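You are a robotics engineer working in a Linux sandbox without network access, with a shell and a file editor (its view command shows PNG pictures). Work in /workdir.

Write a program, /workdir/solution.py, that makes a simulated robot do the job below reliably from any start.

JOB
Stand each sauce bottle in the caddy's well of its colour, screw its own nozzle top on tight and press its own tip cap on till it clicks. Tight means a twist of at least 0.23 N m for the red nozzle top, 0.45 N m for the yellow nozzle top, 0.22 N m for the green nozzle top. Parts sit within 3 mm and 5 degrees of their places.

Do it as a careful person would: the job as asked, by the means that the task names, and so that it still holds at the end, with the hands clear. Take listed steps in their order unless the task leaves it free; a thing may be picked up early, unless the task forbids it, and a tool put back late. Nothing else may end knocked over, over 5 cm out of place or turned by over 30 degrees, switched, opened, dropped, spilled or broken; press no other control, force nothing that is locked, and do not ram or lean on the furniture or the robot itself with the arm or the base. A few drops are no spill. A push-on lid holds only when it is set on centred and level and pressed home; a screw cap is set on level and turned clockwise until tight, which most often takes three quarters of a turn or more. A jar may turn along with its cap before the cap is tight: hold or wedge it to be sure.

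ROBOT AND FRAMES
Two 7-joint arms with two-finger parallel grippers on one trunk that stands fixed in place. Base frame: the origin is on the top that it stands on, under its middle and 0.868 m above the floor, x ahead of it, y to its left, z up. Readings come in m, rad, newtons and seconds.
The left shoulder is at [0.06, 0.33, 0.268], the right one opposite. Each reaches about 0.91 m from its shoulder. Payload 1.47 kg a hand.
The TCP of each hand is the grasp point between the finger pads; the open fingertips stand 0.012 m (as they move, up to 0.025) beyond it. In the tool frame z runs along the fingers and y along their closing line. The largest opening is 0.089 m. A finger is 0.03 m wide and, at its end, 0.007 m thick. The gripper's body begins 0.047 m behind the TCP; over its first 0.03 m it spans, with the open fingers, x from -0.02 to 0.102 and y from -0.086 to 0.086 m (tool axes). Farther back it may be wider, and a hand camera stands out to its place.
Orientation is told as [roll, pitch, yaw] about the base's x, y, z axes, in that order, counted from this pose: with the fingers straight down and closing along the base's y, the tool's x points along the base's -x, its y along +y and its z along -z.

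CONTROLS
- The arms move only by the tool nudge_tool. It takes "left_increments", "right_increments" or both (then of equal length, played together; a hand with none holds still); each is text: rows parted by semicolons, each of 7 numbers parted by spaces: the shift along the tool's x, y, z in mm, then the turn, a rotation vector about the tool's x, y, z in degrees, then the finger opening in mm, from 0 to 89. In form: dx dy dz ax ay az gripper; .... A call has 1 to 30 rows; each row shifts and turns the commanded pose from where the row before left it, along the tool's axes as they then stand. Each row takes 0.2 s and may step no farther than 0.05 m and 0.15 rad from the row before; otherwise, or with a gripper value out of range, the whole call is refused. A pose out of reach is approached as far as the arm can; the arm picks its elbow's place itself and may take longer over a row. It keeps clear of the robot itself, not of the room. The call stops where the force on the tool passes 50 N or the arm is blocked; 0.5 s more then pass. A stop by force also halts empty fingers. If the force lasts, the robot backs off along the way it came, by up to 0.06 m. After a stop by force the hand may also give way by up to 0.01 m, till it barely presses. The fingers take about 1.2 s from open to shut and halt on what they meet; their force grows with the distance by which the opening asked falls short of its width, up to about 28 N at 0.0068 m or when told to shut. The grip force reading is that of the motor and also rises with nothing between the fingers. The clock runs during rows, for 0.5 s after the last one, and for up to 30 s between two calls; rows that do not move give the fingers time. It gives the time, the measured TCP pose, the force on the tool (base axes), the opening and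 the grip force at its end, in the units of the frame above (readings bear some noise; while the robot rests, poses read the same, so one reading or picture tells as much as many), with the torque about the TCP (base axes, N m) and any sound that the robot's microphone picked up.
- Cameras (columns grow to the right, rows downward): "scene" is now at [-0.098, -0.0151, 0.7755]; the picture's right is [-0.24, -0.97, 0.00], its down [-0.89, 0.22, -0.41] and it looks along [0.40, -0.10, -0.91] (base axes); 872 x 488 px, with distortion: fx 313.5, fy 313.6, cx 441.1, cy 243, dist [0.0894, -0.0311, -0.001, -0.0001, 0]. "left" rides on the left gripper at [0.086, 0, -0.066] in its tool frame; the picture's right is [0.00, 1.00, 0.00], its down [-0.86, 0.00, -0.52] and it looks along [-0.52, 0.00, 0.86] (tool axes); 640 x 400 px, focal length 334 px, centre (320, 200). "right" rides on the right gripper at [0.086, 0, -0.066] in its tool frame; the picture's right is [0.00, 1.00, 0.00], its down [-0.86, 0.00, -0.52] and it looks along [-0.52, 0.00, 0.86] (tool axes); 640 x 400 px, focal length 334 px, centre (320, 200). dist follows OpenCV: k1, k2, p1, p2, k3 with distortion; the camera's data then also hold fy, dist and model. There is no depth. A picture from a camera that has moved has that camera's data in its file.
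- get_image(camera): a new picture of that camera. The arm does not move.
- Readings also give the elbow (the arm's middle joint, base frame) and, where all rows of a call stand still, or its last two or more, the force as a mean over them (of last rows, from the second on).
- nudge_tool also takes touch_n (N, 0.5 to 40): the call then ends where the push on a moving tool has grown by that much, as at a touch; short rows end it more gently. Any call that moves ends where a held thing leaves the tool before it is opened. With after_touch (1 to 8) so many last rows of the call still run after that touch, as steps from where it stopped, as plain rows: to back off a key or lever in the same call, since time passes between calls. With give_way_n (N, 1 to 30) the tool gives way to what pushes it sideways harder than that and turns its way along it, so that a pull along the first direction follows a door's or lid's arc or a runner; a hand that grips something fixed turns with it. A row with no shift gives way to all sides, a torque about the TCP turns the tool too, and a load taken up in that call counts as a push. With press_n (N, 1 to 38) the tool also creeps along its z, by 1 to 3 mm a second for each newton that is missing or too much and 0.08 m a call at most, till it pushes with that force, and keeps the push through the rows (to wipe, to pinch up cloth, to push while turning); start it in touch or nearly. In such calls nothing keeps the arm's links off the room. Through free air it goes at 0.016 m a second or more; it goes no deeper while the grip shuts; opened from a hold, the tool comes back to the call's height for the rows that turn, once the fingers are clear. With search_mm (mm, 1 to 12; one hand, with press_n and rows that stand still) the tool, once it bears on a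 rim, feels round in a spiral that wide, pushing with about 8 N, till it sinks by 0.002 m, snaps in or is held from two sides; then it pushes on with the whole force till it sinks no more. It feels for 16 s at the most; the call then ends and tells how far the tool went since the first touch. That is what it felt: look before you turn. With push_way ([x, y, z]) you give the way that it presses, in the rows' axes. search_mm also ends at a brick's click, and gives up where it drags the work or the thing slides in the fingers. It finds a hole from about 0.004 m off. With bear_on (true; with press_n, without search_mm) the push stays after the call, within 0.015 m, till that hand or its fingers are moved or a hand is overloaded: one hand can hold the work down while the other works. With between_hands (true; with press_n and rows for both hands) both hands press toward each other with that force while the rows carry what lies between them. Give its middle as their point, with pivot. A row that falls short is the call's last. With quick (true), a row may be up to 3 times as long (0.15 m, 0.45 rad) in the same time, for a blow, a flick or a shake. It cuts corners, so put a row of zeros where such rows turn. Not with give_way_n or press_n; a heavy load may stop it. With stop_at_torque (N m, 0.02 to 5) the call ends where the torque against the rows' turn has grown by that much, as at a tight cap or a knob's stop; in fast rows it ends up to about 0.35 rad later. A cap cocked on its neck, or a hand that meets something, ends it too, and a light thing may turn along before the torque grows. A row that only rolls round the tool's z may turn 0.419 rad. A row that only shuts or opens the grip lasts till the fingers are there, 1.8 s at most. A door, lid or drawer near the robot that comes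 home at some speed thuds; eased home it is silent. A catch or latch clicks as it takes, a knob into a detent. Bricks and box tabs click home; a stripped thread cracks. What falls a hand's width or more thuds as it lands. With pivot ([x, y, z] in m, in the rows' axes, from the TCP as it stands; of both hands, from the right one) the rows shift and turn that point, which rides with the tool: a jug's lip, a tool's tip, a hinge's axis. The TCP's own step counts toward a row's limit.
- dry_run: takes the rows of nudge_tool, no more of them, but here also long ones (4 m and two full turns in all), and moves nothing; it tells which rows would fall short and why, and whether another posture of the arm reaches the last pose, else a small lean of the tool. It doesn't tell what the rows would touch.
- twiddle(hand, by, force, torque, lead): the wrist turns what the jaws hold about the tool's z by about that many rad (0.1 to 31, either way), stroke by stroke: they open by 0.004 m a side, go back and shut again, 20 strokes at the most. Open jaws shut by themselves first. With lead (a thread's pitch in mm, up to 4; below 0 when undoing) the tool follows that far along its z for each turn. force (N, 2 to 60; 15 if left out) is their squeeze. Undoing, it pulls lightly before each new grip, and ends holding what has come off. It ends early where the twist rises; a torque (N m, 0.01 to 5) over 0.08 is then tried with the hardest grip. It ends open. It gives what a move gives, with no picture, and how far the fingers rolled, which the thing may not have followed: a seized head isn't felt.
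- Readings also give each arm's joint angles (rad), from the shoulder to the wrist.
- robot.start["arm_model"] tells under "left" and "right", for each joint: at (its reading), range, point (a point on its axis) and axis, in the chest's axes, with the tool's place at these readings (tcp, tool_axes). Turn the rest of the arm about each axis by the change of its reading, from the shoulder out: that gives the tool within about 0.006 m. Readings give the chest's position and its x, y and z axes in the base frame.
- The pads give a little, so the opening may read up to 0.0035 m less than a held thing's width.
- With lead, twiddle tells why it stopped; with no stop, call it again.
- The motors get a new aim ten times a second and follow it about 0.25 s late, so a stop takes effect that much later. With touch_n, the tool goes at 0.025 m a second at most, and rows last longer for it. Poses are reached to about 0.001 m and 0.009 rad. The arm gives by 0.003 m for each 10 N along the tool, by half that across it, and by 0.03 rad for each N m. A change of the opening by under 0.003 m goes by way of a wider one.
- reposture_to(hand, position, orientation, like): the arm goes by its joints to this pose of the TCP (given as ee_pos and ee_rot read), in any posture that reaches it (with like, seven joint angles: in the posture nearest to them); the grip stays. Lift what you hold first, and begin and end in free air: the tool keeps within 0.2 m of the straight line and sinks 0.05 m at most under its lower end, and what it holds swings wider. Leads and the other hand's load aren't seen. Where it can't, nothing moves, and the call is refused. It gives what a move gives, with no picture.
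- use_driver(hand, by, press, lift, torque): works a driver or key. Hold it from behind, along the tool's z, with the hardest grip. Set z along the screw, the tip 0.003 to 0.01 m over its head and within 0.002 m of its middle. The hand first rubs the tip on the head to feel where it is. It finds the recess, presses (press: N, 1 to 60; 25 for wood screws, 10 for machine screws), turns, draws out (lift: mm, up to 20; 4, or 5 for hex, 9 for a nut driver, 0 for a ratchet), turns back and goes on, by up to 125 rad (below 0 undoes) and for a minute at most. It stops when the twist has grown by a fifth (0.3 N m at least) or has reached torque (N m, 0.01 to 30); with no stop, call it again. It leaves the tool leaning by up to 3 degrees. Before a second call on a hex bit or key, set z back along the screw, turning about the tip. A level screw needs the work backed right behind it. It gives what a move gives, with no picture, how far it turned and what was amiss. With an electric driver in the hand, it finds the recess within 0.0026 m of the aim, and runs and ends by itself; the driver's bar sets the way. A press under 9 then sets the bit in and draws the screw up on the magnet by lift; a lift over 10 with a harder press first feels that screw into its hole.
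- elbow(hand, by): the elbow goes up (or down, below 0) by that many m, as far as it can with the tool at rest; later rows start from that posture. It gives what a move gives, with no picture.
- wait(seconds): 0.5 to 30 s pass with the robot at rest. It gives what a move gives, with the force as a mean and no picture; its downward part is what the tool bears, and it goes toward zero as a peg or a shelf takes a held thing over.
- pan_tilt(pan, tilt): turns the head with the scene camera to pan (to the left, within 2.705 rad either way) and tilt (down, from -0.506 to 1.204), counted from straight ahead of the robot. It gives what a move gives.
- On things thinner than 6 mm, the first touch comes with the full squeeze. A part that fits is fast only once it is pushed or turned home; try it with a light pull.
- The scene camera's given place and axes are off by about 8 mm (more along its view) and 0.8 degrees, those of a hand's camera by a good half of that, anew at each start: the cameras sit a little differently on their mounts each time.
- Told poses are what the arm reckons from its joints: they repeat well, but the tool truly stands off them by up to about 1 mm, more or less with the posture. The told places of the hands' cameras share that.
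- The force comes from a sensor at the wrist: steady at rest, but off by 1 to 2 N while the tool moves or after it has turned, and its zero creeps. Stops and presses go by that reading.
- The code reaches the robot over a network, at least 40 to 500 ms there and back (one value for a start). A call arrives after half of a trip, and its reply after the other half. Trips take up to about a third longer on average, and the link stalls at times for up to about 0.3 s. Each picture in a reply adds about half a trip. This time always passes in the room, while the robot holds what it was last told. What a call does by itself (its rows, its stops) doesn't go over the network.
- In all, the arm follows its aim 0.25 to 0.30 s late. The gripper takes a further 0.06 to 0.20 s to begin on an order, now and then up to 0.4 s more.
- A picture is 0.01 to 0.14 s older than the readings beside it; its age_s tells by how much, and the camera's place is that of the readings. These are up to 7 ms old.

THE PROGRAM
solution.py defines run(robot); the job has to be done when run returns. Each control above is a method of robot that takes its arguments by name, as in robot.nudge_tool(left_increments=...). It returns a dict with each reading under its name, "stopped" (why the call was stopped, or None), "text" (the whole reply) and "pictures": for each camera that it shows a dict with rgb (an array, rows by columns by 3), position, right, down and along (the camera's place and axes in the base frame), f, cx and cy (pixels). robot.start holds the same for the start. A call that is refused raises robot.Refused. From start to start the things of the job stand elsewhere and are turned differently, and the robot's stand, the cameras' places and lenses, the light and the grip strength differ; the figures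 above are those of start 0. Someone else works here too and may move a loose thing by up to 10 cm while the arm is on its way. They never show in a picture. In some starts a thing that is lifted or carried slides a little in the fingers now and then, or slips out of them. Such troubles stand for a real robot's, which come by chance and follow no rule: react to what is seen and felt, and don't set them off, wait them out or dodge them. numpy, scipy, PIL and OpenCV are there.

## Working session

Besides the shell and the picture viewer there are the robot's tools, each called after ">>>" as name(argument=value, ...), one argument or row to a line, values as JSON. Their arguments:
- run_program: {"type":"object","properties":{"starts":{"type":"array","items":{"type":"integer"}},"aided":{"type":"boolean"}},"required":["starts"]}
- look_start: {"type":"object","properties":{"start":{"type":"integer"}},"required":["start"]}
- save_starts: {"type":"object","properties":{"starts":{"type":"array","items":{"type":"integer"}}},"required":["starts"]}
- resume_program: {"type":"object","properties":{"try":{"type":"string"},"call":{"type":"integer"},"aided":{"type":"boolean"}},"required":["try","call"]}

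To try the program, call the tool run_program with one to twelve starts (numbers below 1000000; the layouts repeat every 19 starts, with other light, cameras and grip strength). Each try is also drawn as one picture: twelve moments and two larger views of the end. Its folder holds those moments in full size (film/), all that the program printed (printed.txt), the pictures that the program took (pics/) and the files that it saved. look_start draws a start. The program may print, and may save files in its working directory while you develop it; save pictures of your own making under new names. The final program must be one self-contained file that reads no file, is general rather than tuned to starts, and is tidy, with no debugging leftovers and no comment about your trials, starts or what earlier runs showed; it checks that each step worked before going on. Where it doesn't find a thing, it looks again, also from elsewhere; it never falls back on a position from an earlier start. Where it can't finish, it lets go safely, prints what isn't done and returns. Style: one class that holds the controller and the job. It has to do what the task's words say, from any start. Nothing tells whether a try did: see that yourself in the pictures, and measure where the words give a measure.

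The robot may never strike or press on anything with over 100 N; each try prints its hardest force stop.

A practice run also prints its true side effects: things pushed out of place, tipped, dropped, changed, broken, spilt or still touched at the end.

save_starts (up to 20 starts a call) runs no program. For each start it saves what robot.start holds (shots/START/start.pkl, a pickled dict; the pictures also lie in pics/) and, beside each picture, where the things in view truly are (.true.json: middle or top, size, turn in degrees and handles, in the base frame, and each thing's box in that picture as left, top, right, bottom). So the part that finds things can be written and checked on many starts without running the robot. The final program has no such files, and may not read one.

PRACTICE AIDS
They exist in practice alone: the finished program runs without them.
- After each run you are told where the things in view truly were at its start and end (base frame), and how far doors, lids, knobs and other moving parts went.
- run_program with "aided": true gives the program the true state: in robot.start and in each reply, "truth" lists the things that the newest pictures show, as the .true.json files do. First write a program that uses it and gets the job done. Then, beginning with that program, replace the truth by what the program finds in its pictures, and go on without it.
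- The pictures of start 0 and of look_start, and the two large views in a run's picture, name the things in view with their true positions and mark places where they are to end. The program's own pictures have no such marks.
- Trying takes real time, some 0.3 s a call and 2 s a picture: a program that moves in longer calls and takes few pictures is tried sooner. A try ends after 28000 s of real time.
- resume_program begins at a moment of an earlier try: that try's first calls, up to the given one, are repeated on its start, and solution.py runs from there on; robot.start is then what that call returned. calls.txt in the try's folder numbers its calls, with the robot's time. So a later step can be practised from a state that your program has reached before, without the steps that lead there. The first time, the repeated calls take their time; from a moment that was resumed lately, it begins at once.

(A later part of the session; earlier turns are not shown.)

```bash
cd /workdir && for s in 84 85; do echo "=== $s"; grep -n -B12 'slipped out' runs/029_start$s/out.txt | tail -13 | cut -c1-330; done; echo; grep -n -B6 -A8 'no free way' runs/029_start78/out.txt | cut -c1-250
```

```text
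=== 84
285-  260 pic right
286-     seen right rt 1.00 e2.5 [0 0 0]; yc 1.00 e1.5 tilt90/88 az-121 [ 1 -1  0]
287-  261 [463.6|887] r 5r [6.8, -0.0, 20.7, -0.2, -0.2, -0.3] g36 touch_n=5 -> [0.1915, 0.0735, 0.0317] [0.003, -0.306, 1.061] F[0.3, 0.4, 0.4] T[-0.07, 0.05, 0.01] w0.0357 q[1.52, 0.18, -0.28, 2.66, -0.27, 0.01, -2.69] 
288-  262 [464.7|888] r 2r [-0.5, 0.2, 0.4, 0.0, 0.0, 0.0] g36  -> [0.1918, 0.0753, 0.0313] [0.003, -0.308, 1.061] F[0.2, -0.1, 0.0] T[0.01, 0.03, 0.01] w0.0357 q[1.51, 0.18, -0.28, 2.65, -0.26, 0.01, -2.69] 
289-  263 [465.8|890] r 2r [0.6, -0.2, -0.2, 0.0, 0.0, 0.0] g36  -> [0.1912, 0.0736, 0.0316] [0.003, -0.308, 1.061] F[0.1, 0.1, -0.2] T[-0.01, 0.01, 0.0] w0.0357 q[1.52, 0.18, -0.28, 2.66, -0.27, 0.01, -2.69] 
290-  264 [467.0|892] r 2r [-0.5, -0.0, 0.4, 0.0, 0.0, 0.0] g36  -> [0.1921, 0.0743, 0.0314] [0.003, -0.308, 1.061] F[0.0, 0.1, -0.3] T[-0.01, -0.01, -0.01] w0.0357 q[1.51, 0.18, -0.28, 2.65, -0.27, 0.01, -2.69] 
291-  265 [468.5|896] r 1r [0.0, 0.0, 0.0, 0.0, 0.0, 0.0] g0  -> [0.192, 0.0742, 0.0313] [0.003, -0.308, 1.061] F[0.1, 0.3, -0.1] T[-0.03, 0.0, 0.0] w0.0168 q[1.51, 0.18, -0.28, 2.66, -0.27, 0.01, -2.69] 
292-  266 [470.8|900] r 8r [-56.1, 0.5, -176.3, 0.0, 0.0, 0.0] g0  -> [0.1916, 0.0752, 0.2165] [0.003, -0.308, 1.061] F[0.5, -0.2, 0.0] T[0.03, 0.07, 0.02] w0.0168 q[1.58, -0.34, -0.29, 2.5, -0.26, 0.68, -2.74]  INHAND [2, 0, 23] tilt 88
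293-== set_down right (call 266, cpu 104)
294-  267 [474.0|907] r repost dq=0.055 -> [0.1726, 0.0849, 0.2141] [0.054, -0.426, 0.093] F[-0.2, -0.2, -0.3] T[0.07, -0.06, 0.04] w0.0168 q[1.43, -0.21, 0.04, 2.37, -0.52, 0.9, -1.46]  INHAND [1, 0, 24] tilt 95
295-  268 [476.3|911] r repost dq=0.024 -> [0.1553, 0.1082, 0.2303] [0.639, -0.379, -1.02] F[-1.0, -0.5, -0.7] T[0.12, -0.19, 0.1] w0.0168 q[1.37, -0.07, 0.3, 2.24, -0.8, 1.13, -0.17]  INHAND [2, 0, 24] tilt 96
296-  269 [478.7|916] r repost dq=0.020 -> [0.1591, 0.0936, 0.2095] [0.878, 0.326, -1.986] F[-1.4, -0.4, -1.0] T[0.09, -0.26, 0.14] w0.0 q[1.24, 0.13, 0.54, 2.13, -0.91, 1.44, 1.18]  heard: thud INHAND [-64, -107, 160] tilt 85
297:##### Trouble: the yellow tip cap slipped out.
=== 85
453-     seen right rt 0.96 e1.1 [0 0 0]; yc 1.00 e1.9 tilt0/0 az0 [ 0  0 -1]
454-  420 [738.8|1709] r 7r [-30.9, -0.9, 149.5, 0.2, -0.1, 0.2] g36  -> [0.2108, -0.1084, 0.0578] [-0.007, 0.203, -0.005] F[-0.4, 0.5, -0.3] T[-0.06, -0.04, -0.01] w0.036 q[0.49, -0.25, 0.43, 2.83, 0.4, 0.72, -2.56] 
455-  422 pic right
456-     seen right yc 1.00 e1.0 tilt0/0 az0 [-1  0 -1]
457-  423 [742.2|1715] r 6r [-4.4, 0.6, 27.1, -0.3, -0.2, -0.3] g36 touch_n=5 -> [0.2103, -0.1081, 0.0305] [0.002, 0.199, -0.004] F[0.3, -0.2, -0.3] T[0.02, 0.05, -0.01] w0.036 q[0.49, -0.14, 0.44, 2.84, 0.4, 0.58, -2.58] 
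458-  424 [743.8|1718] r 1r [0.0, 0.0, 0.0, 0.0, 0.0, 0.0] g0  -> [0.2102, -0.1081, 0.0304] [0.002, 0.199, 0.005] F[-0.2, 0.1, -0.4] T[-0.03, -0.02, 0.0] w0.0168 q[0.49, -0.14, 0.44, 2.84, 0.4, 0.58, -2.58] 
459-  425 [746.1|1723] r 8r [36.6, 0.4, -181.3, 0.0, 0.0, 0.0] g0  -> [0.2099, -0.1077, 0.2153] [0.002, 0.199, 0.005] F[0.2, 0.3, -0.1] T[-0.05, 0.02, 0.01] w0.0168 q[0.48, -0.63, 0.32, 2.58, 0.33, 1.33, -2.52]  INHAND [-2, 0, 19] tilt 0
460-== set_down right (call 425, cpu 80)
461-  426 [748.2|1729] r repost dq=0.006 -> [0.2426, 0.0345, 0.2153] [0.002, 0.202, -0.52] F[-0.2, 0.3, -1.4] T[-0.03, 0.0, -0.01] w0.0168 q[0.71, -0.19, 0.28, 2.28, 0.29, 1.08, -1.78]  INHAND [-2, 0, 19] tilt 0
462-  429 pic right
463-     seen right rt 0.96 e1.1 [0 0 0]
464-  430 [752.6|1742] r 18r [-34.1, -0.8, 166.6, 0.1, -0.2, 0.0] g0 touch_n=5 -> [0.243, 0.0336, 0.1692] [0.002, 0.202, -0.52] F[-0.1, -0.1, -0.1] T[0.02, -0.01, -0.01] w0.0 q[0.71, -0.13, 0.29, 2.37, 0.3, 0.93, -1.8] STOP stopped in row 6 (right hand): the held thing left the tool; the commanded pose is now the measured one he
465:##### Trouble: the yellow tip cap slipped out.

176-  159 [279.3|543] r 3r [-0.1, 0.0, -58.6, 0.0, 0.0, 0.0] g62  -> [0.2857, -0.4166, 0.23] [0.0, 0.0, 1.421] F[-1.3, -0.2, 0.1] T[0.05, -0.15, 0.01] w0.0626 q[-1.48, -1.26, 0.74, 2.64, 0.7, 1.64, 0.58] 
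177-== tighten green nozzle top (call 159, cpu 39)
178-== hold_bottle green (call 159, cpu 39)
179-  160 [281.5|546] r 7r [0.0, 0.0, -169.4, 0.0, 0.0, 0.0] g62  -> [0.2855, -0.4181, 0.399] [0.0, 0.0, 1.419] F[-0.8, -0.3, 0.1] T[0.07, -0.07, 0.01] w0.0626 q[-1.58, -1.03, 0.52, 2.12, 0.48, 1.94, 0.61] 
180-  161 [284.6|551] l 1r [0.0, 0.0, 0.0, 0.0, 0.0, 0.0] g74  -> [0.2409, 0.6868, 0.3475] [0.002, 0.0, -2.042] F[1.1, 0.9, 0.2] T[-0.15, 0.13, 0.0] w0.0742 q[-1.05, -0.26, -0.04, 1.97, -0.01, 1.43, 0.01] 
181-  162 [297.2|578] r 1r [0.0, 0.0, 0.0, 0.0, 0.0, 0.0] g56  -> [0.2856, -0.4179, 0.3987] [0.0, -0.001, 1.419] F[-1.3, 0.0, 0.0] T[0.04, -0.16, 0.01] w0.0554 q[-1.58, -1.03, 0.52, 2.13, 0.48, 1.94, 0.61] 
182:##### Trouble: no free way for the left arm.
183-== tighten green nozzle top (call 162, cpu 52)
184-== hold_bottle green (call 162, cpu 52)
185:##### Trouble: no free way for the left arm.
186-== clear_hands  (call 162, cpu 66)
187-  163 [313.7|609] r repost dq=0.035 -> [0.2413, -0.6864, 0.3479] [0.002, 0.0, 2.039] F[-0.6, 0.0, 0.2] T[0.01, -0.07, 0.01] w0.0554 q[-1.06, -0.26, -0.03, 1.97, -0.01, 1.44, 0.01] 
188-== tighten green nozzle top (call 163, cpu 66)
189-== hold_bottle green (call 163, cpu 66)
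190-  164 [315.0|613] r 3r [0.0, 0.1, -53.2, 0.0, 0.0, 0.0] g56  -> [0.241, -0.6865, 0.401] [0.002, 0.002, 2.037] F[-0.5, -0.1, 0.0] T[0.03, -0.05, 0.01] w0.0554 q[-1.06, -0.24, -0.04, 1.79, -0.01, 1.58, 0.01] 
191-== make_room green sauce bottle (call 164, cpu 67)
192-== take yellow sauce bottle move (call 164, cpu 95)
193-  165 [347.1|679] r repost dq=0.004 -> [0.4259, -0.3992, 0.3038] [-0.002, 0.0, 2.857] F[-0.2, -0.3, 0.1] T[0.05, -0.05, 0.0] w0.0554 q[-0.18, -0.36, -0.01, 2.18, -0.0, 1.32, 0.1] 
```

```bash
cd /workdir && wc -l src/job.py && sed -n 1,420p src/job.py
```

```text
1649 src/job.py
"""Stands each sauce bottle in its well, screws its nozzle top on and presses its tip cap on."""
from types import SimpleNamespace as Record

import cv2
import numpy as np
from scipy.ndimage import distance_transform_edt, map_coordinates
from scipy.optimize import differential_evolution
from scipy.sparse.csgraph import dijkstra
from scipy.spatial.distance import cdist
from scipy.spatial.transform import Rotation

# The job. Lengths are in metres, except in the tables marked mm.
TIGHT = {"red": 0.23, "yellow": 0.45, "green": 0.22}
NAMES = {"bottle": "sauce bottle", "top": "nozzle top", "cap": "tip cap"}
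OUTLINES = {  # (radius, height) in mm from the foot up; all parts are turned shapes
    "bottle": [(24.5, 0), (26, 2), (26, 115), (17.8, 127), (17.8, 145)],
    "top": [(21.2, 0), (21, 16.7), (20.6, 17.9), (8.8, 17.9), (6.4, 34), (3.7, 34), (3.7, 45), (2.4, 50)],
    "cap": [(8, 0), (8, 20.2)]}
RIMS = {"bottle": (1,), "top": (0, 1, 4), "cap": (0, 1)}  # the corners of each outline that show as edges
PINCH = {"bottle": 0.100, "top": 0.009, "cap": 0.010}  # where the pads go, above the foot
FALLEN_PINCH = {"bottle": 0.100, "top": 0.018, "cap": 0.012}
FALLEN_TILTS = {"bottle": [np.pi / 2], "top": [np.pi / 2, 2.09], "cap": [np.pi / 2]}  # how each can lie
# The leans of the hand between which a part can be stood up, and the tilt from which it rights itself.
STANDING = {"bottle": (-0.9, 1.4, 0.0), "top": (-0.6, 1.1, 0.5), "cap": (-0.6, 1.1, 0.25)}
SEAT = {"bottle": 0.007, "top": 0.137, "cap": 0.171}  # height of each foot once it is home
PERCH = {"bottle": 0.007, "top": 0.145, "cap": 0.175}  # and when it sits there loosely
THREAD_PITCH = 0.003
CADDY_HEIGHT = 0.052
CADDY_RIM = np.array([0.047, 0.040])  # how far it reaches past its wells, along and across
RING_RADIUS, RING_HALF_WIDTH = 0.0316, 0.003
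BOARD_HEIGHT = 0.012
CUTLERY_HEIGHT = 0.045  # it lies well inside the board's edge, so only the fingers may come lower there
PATIENCE = 5000  # seconds after which a step that fails is not tried again
TRANSIT_HEIGHT = 0.165  # on its way the hand stays above anything that stands on the table

# Colours: hue range in degrees, least saturation, and the weights that measure their strength.
COLOURS = {"red": (-18, 18, 0.35, (1, -0.5, -0.5)),
           "yellow": (38.5, 62, 0.55, (0.5, 0.5, -1)),
           "green": (90, 165, 0.22, (-0.5, 1, -0.5))}
EDGE_LOSS = 0.5  # pixels by which blur shrinks a coloured outline
FAINT_EDGE = 0.02  # an edge of this slope counts half as much as a strong one
SHAPE_CELL, SHAPE_MARGIN = 0.0005, 0.03
MAP_CORNER, MAP_CELL, MAP_SIZE = np.array([-0.2, -1.0]), 0.002, (500, 1000)

# The robot, as capsules (ends and radius in mm): its camera pole in the base frame, and the links
# of the right arm from its shoulder with all joints at zero. The left arm is their mirror image.
POLE = [((0, 0, 0), (0, 0, 30), 50), ((0, 0, 100), (-157, 0, 720), 20), ((-90, 0, 85), (50, 0, 85), 30)]
LINKS = [
    [((0, 0, -268), (0, 0, -255), 60), ((0, 0, -225), (0, 0, -215), 66), ((0, 0, -190), (0, 0, -120), 56)],
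    [((0, 0, -110), (0, 0, 0), 48), ((0, -5, 0), (0, 30, 0), 52)],
    [((0, 75, 0), (0, 75, 110), 48), ((0, 70, 115), (0, 0, 125), 48), ((0, 0, 120), (0, 0, 190), 48)],
    [((0, 0, 190), (52, 15, 293), 47), ((52, 15, 293), (52, -60, 293), 48)],
    [((52, -65, 293), (-25, -55, 380), 38), ((-25, -50, 385), (-25, 0, 390), 42)],
    [((-25, 0, 390), (-25, 0, 500), 40), ((-25, 0, 500), (-25, -55, 560), 33),
     ((-25, -60, 560), (-25, -60, 635), 37)],
    [((-25, 0, 635), (-101, 0, 630), 43), ((-101, 0, 620), (-101, 0, 710), 40)]]
PALM = [((0, -27, -72), (0, 27, -72), 25), ((0, -14, -108), (0, 14, -108), 37),
        ((0, -24, -150), (0, 24, -150), 42), ((-38, 0, -82), (-38, 0, -102), 17),
        ((93, -5, -76), (93, 5, -76), 21), ((72, 0, -93), (50, 0, -110), 14)]
FINGER_BALL = 0.0135  # the balls that stand for the fingers are smaller than this, all others larger
SELF_MARGIN = 0.014  # the controller keeps this much more room round the open gripper, and half of it at the camera
FULL_OPENING = 0.089
HOLD_OPENING, TURN_OPENING = 0.074, 0.056  # round a bottle in its well, and round the top on it
YAWS = np.linspace(-np.pi, np.pi, 24, endpoint=False)
FAN = np.linspace(-1, 1, 5)
STATIONS = [(0, 0.33), (-0.8, 0.38), (0.8, 0.38), (-1.3, 0.45), (1.5, 0.42)]  # outward angle and reach of lookouts
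LEANS = (0, -0.6, -0.45, -0.3, -0.2, 0.2, 0.35, 0.5, 0.65, 0.8, 1.0)
EASY = 2.8  # the highest effort of a way down that still counts as easy
HANDS = ("left", "right")
UP = np.array([0.0, 0.0, 1.0])
DOWNWARD = np.diag([-1.0, 1.0, -1.0])


def pose(position, rotation):
    """Homogeneous transform(s) from position(s) and rotation matrix or matrices."""
    out = np.zeros(np.broadcast_shapes(np.shape(position)[:-1], np.shape(rotation)[:-2]) + (4, 4))
    out[..., :3, :3], out[..., :3, 3], out[..., 3, 3] = rotation, position, 1
    return out


def shifted(poses, by):
    return pose(poses[..., :3, 3] + by, poses[..., :3, :3])


def moved(poses, points):
    return points @ np.swapaxes(poses[..., :3, :3], -1, -2) + poses[..., None, :3, 3]


def spin(vector):
    return Rotation.from_rotvec(vector).as_matrix()


def facing(yaw, lean=0.0):
    """Tool orientation(s) with a level closing line; a positive lean raises the hand's camera."""
    return Rotation.from_euler("ZY", np.stack(np.broadcast_arrays(yaw, lean), -1)).as_matrix() @ DOWNWARD


def bearing(vector):
    return np.arctan2(vector[..., 1], vector[..., 0])


def wrapped(angle):
    return (angle + np.pi) % (2 * np.pi) - np.pi


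def length(vectors):
    return np.linalg.norm(vectors, axis=-1)


def balls_of(capsules):
    """Fills capsules (mm) with balls: rows of x, y, z and radius (m)."""
    return np.vstack([np.linspace((*a, r), (*b, r), 2 + int(length(np.subtract(a, b)) / r / 0.9))
                      for a, b, r in capsules]) / 1000


def fingertip(opening):
    """How far the fingertips stand beyond the TCP."""
    return np.interp(opening, [0.017, 0.043, 0.052, 0.07, FULL_OPENING], [0.025, 0.0236, 0.0223, 0.0183, 0.012])


def heading(tool):
    """The yaw of a tool whose closing line is level."""
    return bearing(tool[:2, 1]) - np.pi / 2


def pitch(axis):
    """The lean at which the hand holds an axis, given in the tool frame, upright."""
    return np.arctan2(axis[0], -axis[2])


def adjust(residuals, spreads, scales):
    """Robust least squares for small corrections. Spreads say how large each may be expected to be;
    one round is run for each of the scales, beyond which a residual counts as an outlier."""
    spreads = np.asarray(spreads, float)
    x = np.zeros(len(spreads))
    for scale in scales:
        values = residuals(x)
        slopes = np.stack([residuals(x + step) - values for step in np.diag(spreads * 0.02)], 1) / 0.02
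        weighted = slopes.T / (1 + (values / scale) ** 2) ** 2 / 4
        x -= spreads * np.linalg.solve(weighted @ slopes + np.eye(len(x)), weighted @ values + x / spreads)
    return x


class SauceBottleJob:
    """Controller and job. A step that goes wrong raises RuntimeError and is then tried anew."""

    def __init__(self, robot):
        self.robot = robot
        self.now = robot.start
        self.failures = (RuntimeError, robot.Refused)
        self.random = np.random.default_rng(0)
        self.arms = {hand: self.model_arm(hand) for hand in HANDS}
        self.shapes = {kind: self.model_shape(kind) for kind in OUTLINES}
        self.keep_out = self.hand_balls(FULL_OPENING)
        self.keep_out[:, 3] += SELF_MARGIN * np.where(self.keep_out[:, 0] < 0.045, 1, 0.5)
        self.opening = dict.fromkeys(HANDS, FULL_OPENING)
        self.load = dict.fromkeys(HANDS)
        self.trail = {hand: [self.joints(hand)] for hand in HANDS}  # the postures that each arm has travelled to
        self.mounts = {}  # measured corrections of the cameras' told places
        # A part's stage goes from "loose" over "held" and "set" to "home".
        self.parts = {(kind, colour): Record(kind=kind, colour=colour, stage="loose", foot=None, axis=UP,
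                                             error=1.0, score=0.0, sure=False, lost_at=None, view=None)
                      for colour in COLOURS for kind in OUTLINES}
        self.clicked = False
        self.wells = {}
        self.board = np.zeros(MAP_SIZE, bool)
        self.board_distance = np.ones(MAP_SIZE)
        self.main, self.helper = "right", "left"

    # ---------------------------------------------------------------- readings and kinematics

    def tool(self, hand):
        return pose(self.now[hand + "_ee_pos"],
                    Rotation.from_euler("xyz", self.now[hand + "_ee_rot"]).as_matrix() @ DOWNWARD)

    def joints(self, hand):
        return np.array(self.now[hand + "_joint angles"], float)

    def width(self, hand):
        return self.now[hand + "_width"]

    def model_arm(self, hand):
        model = self.now["arm_model"][hand]
        chest = pose(self.now["chest position"], np.transpose(self.now["chest axes"]))
        points = moved(chest, np.array(model["point"]))
        axes = np.array(model["axis"]) @ chest[:3, :3].T
        axes /= length(axes)[:, None]
        twists = np.zeros((7, 4, 4))
        twists[:, :3, :3] = np.cross(np.eye(3), axes[:, None])
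        twists[:, :3, 3] = np.cross(points, axes)
        limits = np.array(model["range"], float)
        limits[3, 1], limits[5] = 3.1, np.clip(limits[5], -1.5, 2.2)  # farther, the arm folds onto itself
        arm = Record(at=np.array(model["at"]), points=points, axes=axes, twists=twists, limits=limits,
                     shoulder=points[0], side=np.sign(points[0, 1]),
                     tool=chest @ pose(model["tcp"], np.transpose(model["tool_axes"])))
        arm.balls = [balls_of(link) * (1, -arm.side, 1, 1) for link in LINKS]
        for balls, frame in zip(arm.balls, self.frames(arm, np.zeros((1, 7)))[0]):
            balls[:, :3] = moved(np.linalg.inv(frame), balls[:, :3] + arm.shoulder)
        return arm

    @staticmethod
    def frames(arm, q):
        """For each posture, how the base and the seven links have moved from the model's posture."""
        angles = (q - arm.at)[..., None, None]
        turns = np.eye(4) + np.sin(angles) * arm.twists + (1 - np.cos(angles)) * (arm.twists @ arm.twists)
        frames = [np.tile(np.eye(4), (len(q), 1, 1))]
        for joint in range(7):
            frames.append(frames[-1] @ turns[:, joint])
        return np.stack(frames, 1)

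    def tool_at(self, hand, q):
        arm = self.arms[hand]
        return self.frames(arm, np.atleast_2d(q))[:, 7] @ arm.tool

    def solve(self, hand, goals, q, rounds, ease=0):
        """Inverse kinematics from the postures q on; the first `ease` rounds also shun joint limits."""
        arm = self.arms[hand]
        low, high = arm.limits.T
        for count in range(rounds):
            frames = self.frames(arm, q)
            tools = frames[:, 7] @ arm.tool
            axes = (frames[:, :7, :3, :3] @ arm.axes[..., None])[..., 0]
            points = moved(frames[:, :7], arm.points[:, None])[:, :, 0]
            turn = Rotation.from_matrix(goals[:, :3, :3] @ tools[:, :3, :3].transpose(0, 2, 1)).as_rotvec()
            error = np.hstack([goals[:, :3, 3] - tools[:, :3, 3], 0.3 * turn])
            slopes = np.dstack([np.cross(axes, tools[:, None, :3, 3] - points), 0.3 * axes])
            push = (np.clip(q, low + 0.4, high - 0.4) - q) * (count < ease) * (0, 1, 0, 2, 0, 1, 0)
            rest = error - (push[:, None] @ slopes)[:, 0]
            gram = slopes.transpose(0, 2, 1) @ slopes + 1e-4 * np.eye(6)
            step = push + (slopes @ np.linalg.solve(gram, rest[..., None]))[..., 0]
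            q = q + step / np.maximum(1, np.abs(step).max(1) / 0.4)[:, None]
            q[:, 1::2] = np.clip(q[:, 1::2], low[1::2], high[1::2])
        return q, length(error) < 0.001

    # ---------------------------------------------------------------- clearance

    def hand_balls(self, opening, load=None):
        """The gripper, and what it carries, in the tool frame."""
        half, tip = 500 * opening, 1000 * fingertip(opening)
        capsules = list(PALM)
        for side in (-1, 1):
            for out, back, reach, radius in ((4, 6, 10, 5.5), (5, 17, 10, 6), (6, 29, 9, 7), (9, 44, 7, 9),
                                             (18, 60, 4, 12), (30, 75, 4, 13)):
                capsules.append(((-reach, side * (half + out), tip - back),
                                 (reach, side * (half + out), tip - back), radius))
        if load:
            shape = self.shapes[load.part.kind]
            ends = [1000 * (load.foot + h * load.axis) for h in (shape.radius, shape.height - shape.radius)]
            capsules.append((*ends, 1000 * shape.radius))
        return balls_of(capsules)

    def body(self, hand, q, gripper):
        """Centres (for each posture), radii and link numbers of the balls that stand for an arm."""
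        arm = self.arms[hand]
        frames = self.frames(arm, q)
        frames[:, 7] = frames[:, 7] @ arm.tool
        groups = arm.balls + [gripper]
        centres = np.hstack([moved(frames[:, link], balls[:, :3]) for link, balls in enumerate(groups)])
        return centres, np.vstack(groups)[:, 3], np.repeat(np.arange(8), [len(balls) for balls in groups])

    def clearance(self, hand, q, gripper, floor=0.0, skip=(), other=None):
        """The least gap between the arm and anything else for each posture; negative if there is none.
        `other` is a posture to assume for the other arm."""
        if len(q) > 200:
            return np.hstack([self.clearance(hand, some, gripper, floor, skip, other)
                              for some in np.array_split(q, 1 + len(q) // 200)])
        centres, radii, links = self.body(hand, q, np.vstack([gripper, self.keep_out]))
        root, far = links <= 2, links >= 5
        squares = (centres[:, far] ** 2).sum(2)[..., None] + (centres[:, root] ** 2).sum(2)[:, None]
        apart = np.sqrt(np.maximum(squares - 2 * centres[:, far] @ centres[:, root].transpose(0, 2, 1), 0))
        own = (apart - radii[root] - radii[far, None]).min((1, 2)) - 0.005

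        moving = np.flatnonzero(links >= 2)[:-len(self.keep_out)]
        centres, links = centres[:, moving], links[moving]
        radii = radii[moving] + np.where(links == 7, 0, 0.008)
        mate = HANDS[hand == "left"]
        mate_q = self.joints(mate) if other is None else other
        mate_centres, mate_radii, _ = self.body(mate, mate_q[None], self.hand_balls(self.width(mate)))
        fixed = np.vstack([np.c_[mate_centres[0], mate_radii], balls_of(POLE)])
        gaps = (cdist(centres.reshape(-1, 3), fixed[:, :3]) - fixed[:, 3]).min(1).reshape(len(q), -1) - 0.004
        board_heights = np.where(radii < FINGER_BALL, BOARD_HEIGHT, CUTLERY_HEIGHT)
        over_board = np.hypot(self.on_map(self.board_distance, centres), np.maximum(centres[..., 2] - board_heights, 0))
        gaps = np.min([gaps, over_board, self.distance_to_things(centres, skip)], 0)
        gaps = np.minimum((gaps - radii).min(1), own)

        lowest = np.where(links == 7, floor, max(floor - 0.02, 0.02)) + radii
        astray = (centres[..., 2] < lowest) | (np.abs(centres[..., 0] - 0.13) > 0.52)
        return np.where(astray.any(1), -1, gaps)

    def distance_to_things(self, points, skip=()):
        """How far points are from the caddy and the parts."""
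        gaps = np.hypot(self.caddy_distance(points), np.maximum(points[..., 2] - CADDY_HEIGHT, 0))
        for part in self.parts.values():
            if part.foot is not None and not any(part is skipped for skipped in skip):
                shape = self.shapes[part.kind]
                offsets = points - self.middle(part)
                along = offsets @ part.axis
                across = length(offsets - along[..., None] * part.axis)
                beyond = np.maximum([across - shape.radius, np.abs(along) - shape.height / 2], 0)
                gaps = np.minimum(gaps, np.hypot(*beyond) - min(part.error, 0.01))
        return gaps

    def middle(self, part):
        return part.foot + part.axis * self.shapes[part.kind].height / 2

    def caddy_distance(self, points):
        if len(self.wells) < len(COLOURS):
            return np.ones(points.shape[:-1])
        wells = np.array(list(self.wells.values()))
        sides = np.linalg.svd(wells - wells.mean(0))[2]
        reach = np.abs((wells - wells.mean(0)) @ sides.T).max(0) + CADDY_RIM
        return length(np.maximum(np.abs((points[..., :2] - wells.mean(0)) @ sides.T) - reach, 0))

    @staticmethod
    def on_map(grid, points):
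        cells = np.clip((points[..., :2] - MAP_CORNER) / MAP_CELL + 0.5, 0, np.subtract(MAP_SIZE, 1)).astype(int)
        return grid[cells[..., 0], cells[..., 1]]

    def ground(self, point):
        """The height of what a thing rests on at this place: the table or the board."""
        return BOARD_HEIGHT * (self.on_map(self.board_distance, point) == 0)

    # ---------------------------------------------------------------- planning

    def hovering(self, goals, gripper, level):
        """The goals raised until the hand and its load are above the given level."""
        lowest = (moved(goals, gripper[:, :3])[..., 2] - gripper[:, 3]).min(-1)
        return shifted(goals, np.maximum(level - lowest, 0)[..., None] * UP)

    def descents(self, hand, goals, opening, level=TRANSIT_HEIGHT + 0.02, skip=(), other=None, swing=0.0):
        """Ways to go straight down to any of the goals from above the level, the best first.
        With `swing`, the hand must be free to turn that far clockwise at the goal."""
        if not len(goals):
            return []
        arm, here = self.arms[hand], self.joints(hand)
        low, high = arm.limits.T
        seeds = 6
        goals = np.repeat(goals, seeds, 0)
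        q = np.tile([0, -0.2, 0, 2.1, 0, 1.2, 0], (len(goals), 1)).astype(float)
        q[:, 0] = bearing(goals[:, :3, 3] - arm.shoulder) * arm.axes[0, 2]
        noise = self.random.normal(size=q.shape) * (0.8, 0.4, 0.8, 0.3, 1.3, 0.6, 1.5)
        noise[0::seeds] = 0
        q += noise
        q[1::seeds] = here
        q, reached = self.solve(hand, goals, q, 40, ease=30)
        q[:, 0::2] = wrapped(q[:, 0::2])
        goals, path = goals[reached], q[reached][:, None]
        if not len(goals):
            return []

        gripper, loaded = self.hand_balls(opening), self.hand_balls(opening, self.load[hand])
        hovers = self.hovering(goals, loaded, level)
        valid = np.ones(len(goals), bool)
        for share in (0.15, 0.3, 0.5, 0.75, 1):
            q, reached = self.solve(hand, goals + share * (hovers - goals), path[:, -1], 6)
            valid &= reached
            path = np.hstack([path, q[:, None]])
        clockwise = np.eye(7)[6] * np.sign(arm.axes[6] @ arm.tool[:3, 2])
        path = np.hstack([path[:, :1] + clockwise * turn for turn in np.arange(swing, 0, -0.2)] + [path])
        slack = np.minimum(path - low, high - path).min(1)
        valid &= slack.min(1) > 0.04
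        goals, hovers, path, slack = goals[valid], hovers[valid], path[valid], slack[valid]
        if not len(goals):
            return []

        gaps = self.clearance(hand, path.reshape(-1, 7), gripper, 0, skip, other).reshape(len(path), -1).min(1)
        gaps = np.minimum(gaps, self.clearance(hand, path[:, -1], loaded, TRANSIT_HEIGHT, (), other))
        # Effort grows with tight gaps, joints near their limits, a twisted arm and fast-turning joints.
        efforts = (0.03 / np.clip(gaps + 0.004, 0.004, 0.04)
                   + 4 * (np.maximum(0.35 - slack, 0) * (1, 1, 1, 2, 1, 1, 1)).sum(1)
                   + 0.15 * (path[:, -1, [2, 4]] ** 2).sum(1)
                   + 0.4 * np.abs(path[:, -1] - path[:, -6])[:, 0::2].sum(1))
        costs = efforts + (0.3 if self.load[hand] else 0.12) * length((path[:, -1] - here) * (1, 1, 1, 1, 1, 1, 0.6))
        return [Record(goal=goals[i], hover=hovers[i], q=path[i, -1], low_q=path[i, -6], opening=opening, swing=swing,
                       effort=efforts[i], cost=costs[i]) for i in np.argsort(costs) if gaps[i] > 0.001]

    def route(self, hand, goal):
        """Postures that lead to the goal posture along straight lines in joint space, or None."""
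        start, load = self.joints(hand), self.load[hand]
        gripper = self.hand_balls(self.width(hand), load)
        ends = np.array([start, goal])
        at_ends = self.clearance(hand, ends, gripper).min()
        needed = min(0.02, at_ends - 0.3 * abs(at_ends) - 0.002)

        def allowed(q):
            free = self.clearance(hand, q, gripper, TRANSIT_HEIGHT) > needed
            if load and load.part.kind == "bottle":
                heights = self.tool_at(hand, np.vstack([ends, q]))[:, 2, :3] @ load.axis
                free &= np.arccos(heights[2:].clip(-1, 1)) < np.arccos(heights[:2].min().clip(-1, 1)) + 0.6
            return free

        def open_between(a, b):
            return allowed(np.linspace(a, b, 3 + int(np.abs(b - a) @ (25, 25, 20, 20, 12, 12, 6)))).all()

        def way_through(nodes):
            nodes = np.vstack([ends, nodes[allowed(nodes)][:150]])
            weights, passed = cdist(nodes, nodes) + 0.3, set()
            for _ in range(160):
                following = dijkstra(weights, indices=1, return_predecessors=True)[1]
                if following[0] < 0:
                    break
                path = [0]
                while path[-1] != 1:
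                    path.append(following[path[-1]])
                for a, b in zip(path, path[1:]):
                    if (a, b) not in passed and not open_between(nodes[a], nodes[b]):
                        weights[a, b] = weights[b, a] = np.inf
                        break
                    passed.add((a, b))
                else:
                    return list(nodes[path[1:]])
            return None

        def scattered(spread):
            nodes = self.random.permutation(np.linspace(start, goal, 500))
            nodes += self.random.normal(size=nodes.shape) * self.random.uniform(0.05, spread, (len(nodes), 1))
            return np.clip(nodes, *(self.arms[hand].limits + (0.1, -0.1)).T)

        if open_between(start, goal):
            return [goal]
```

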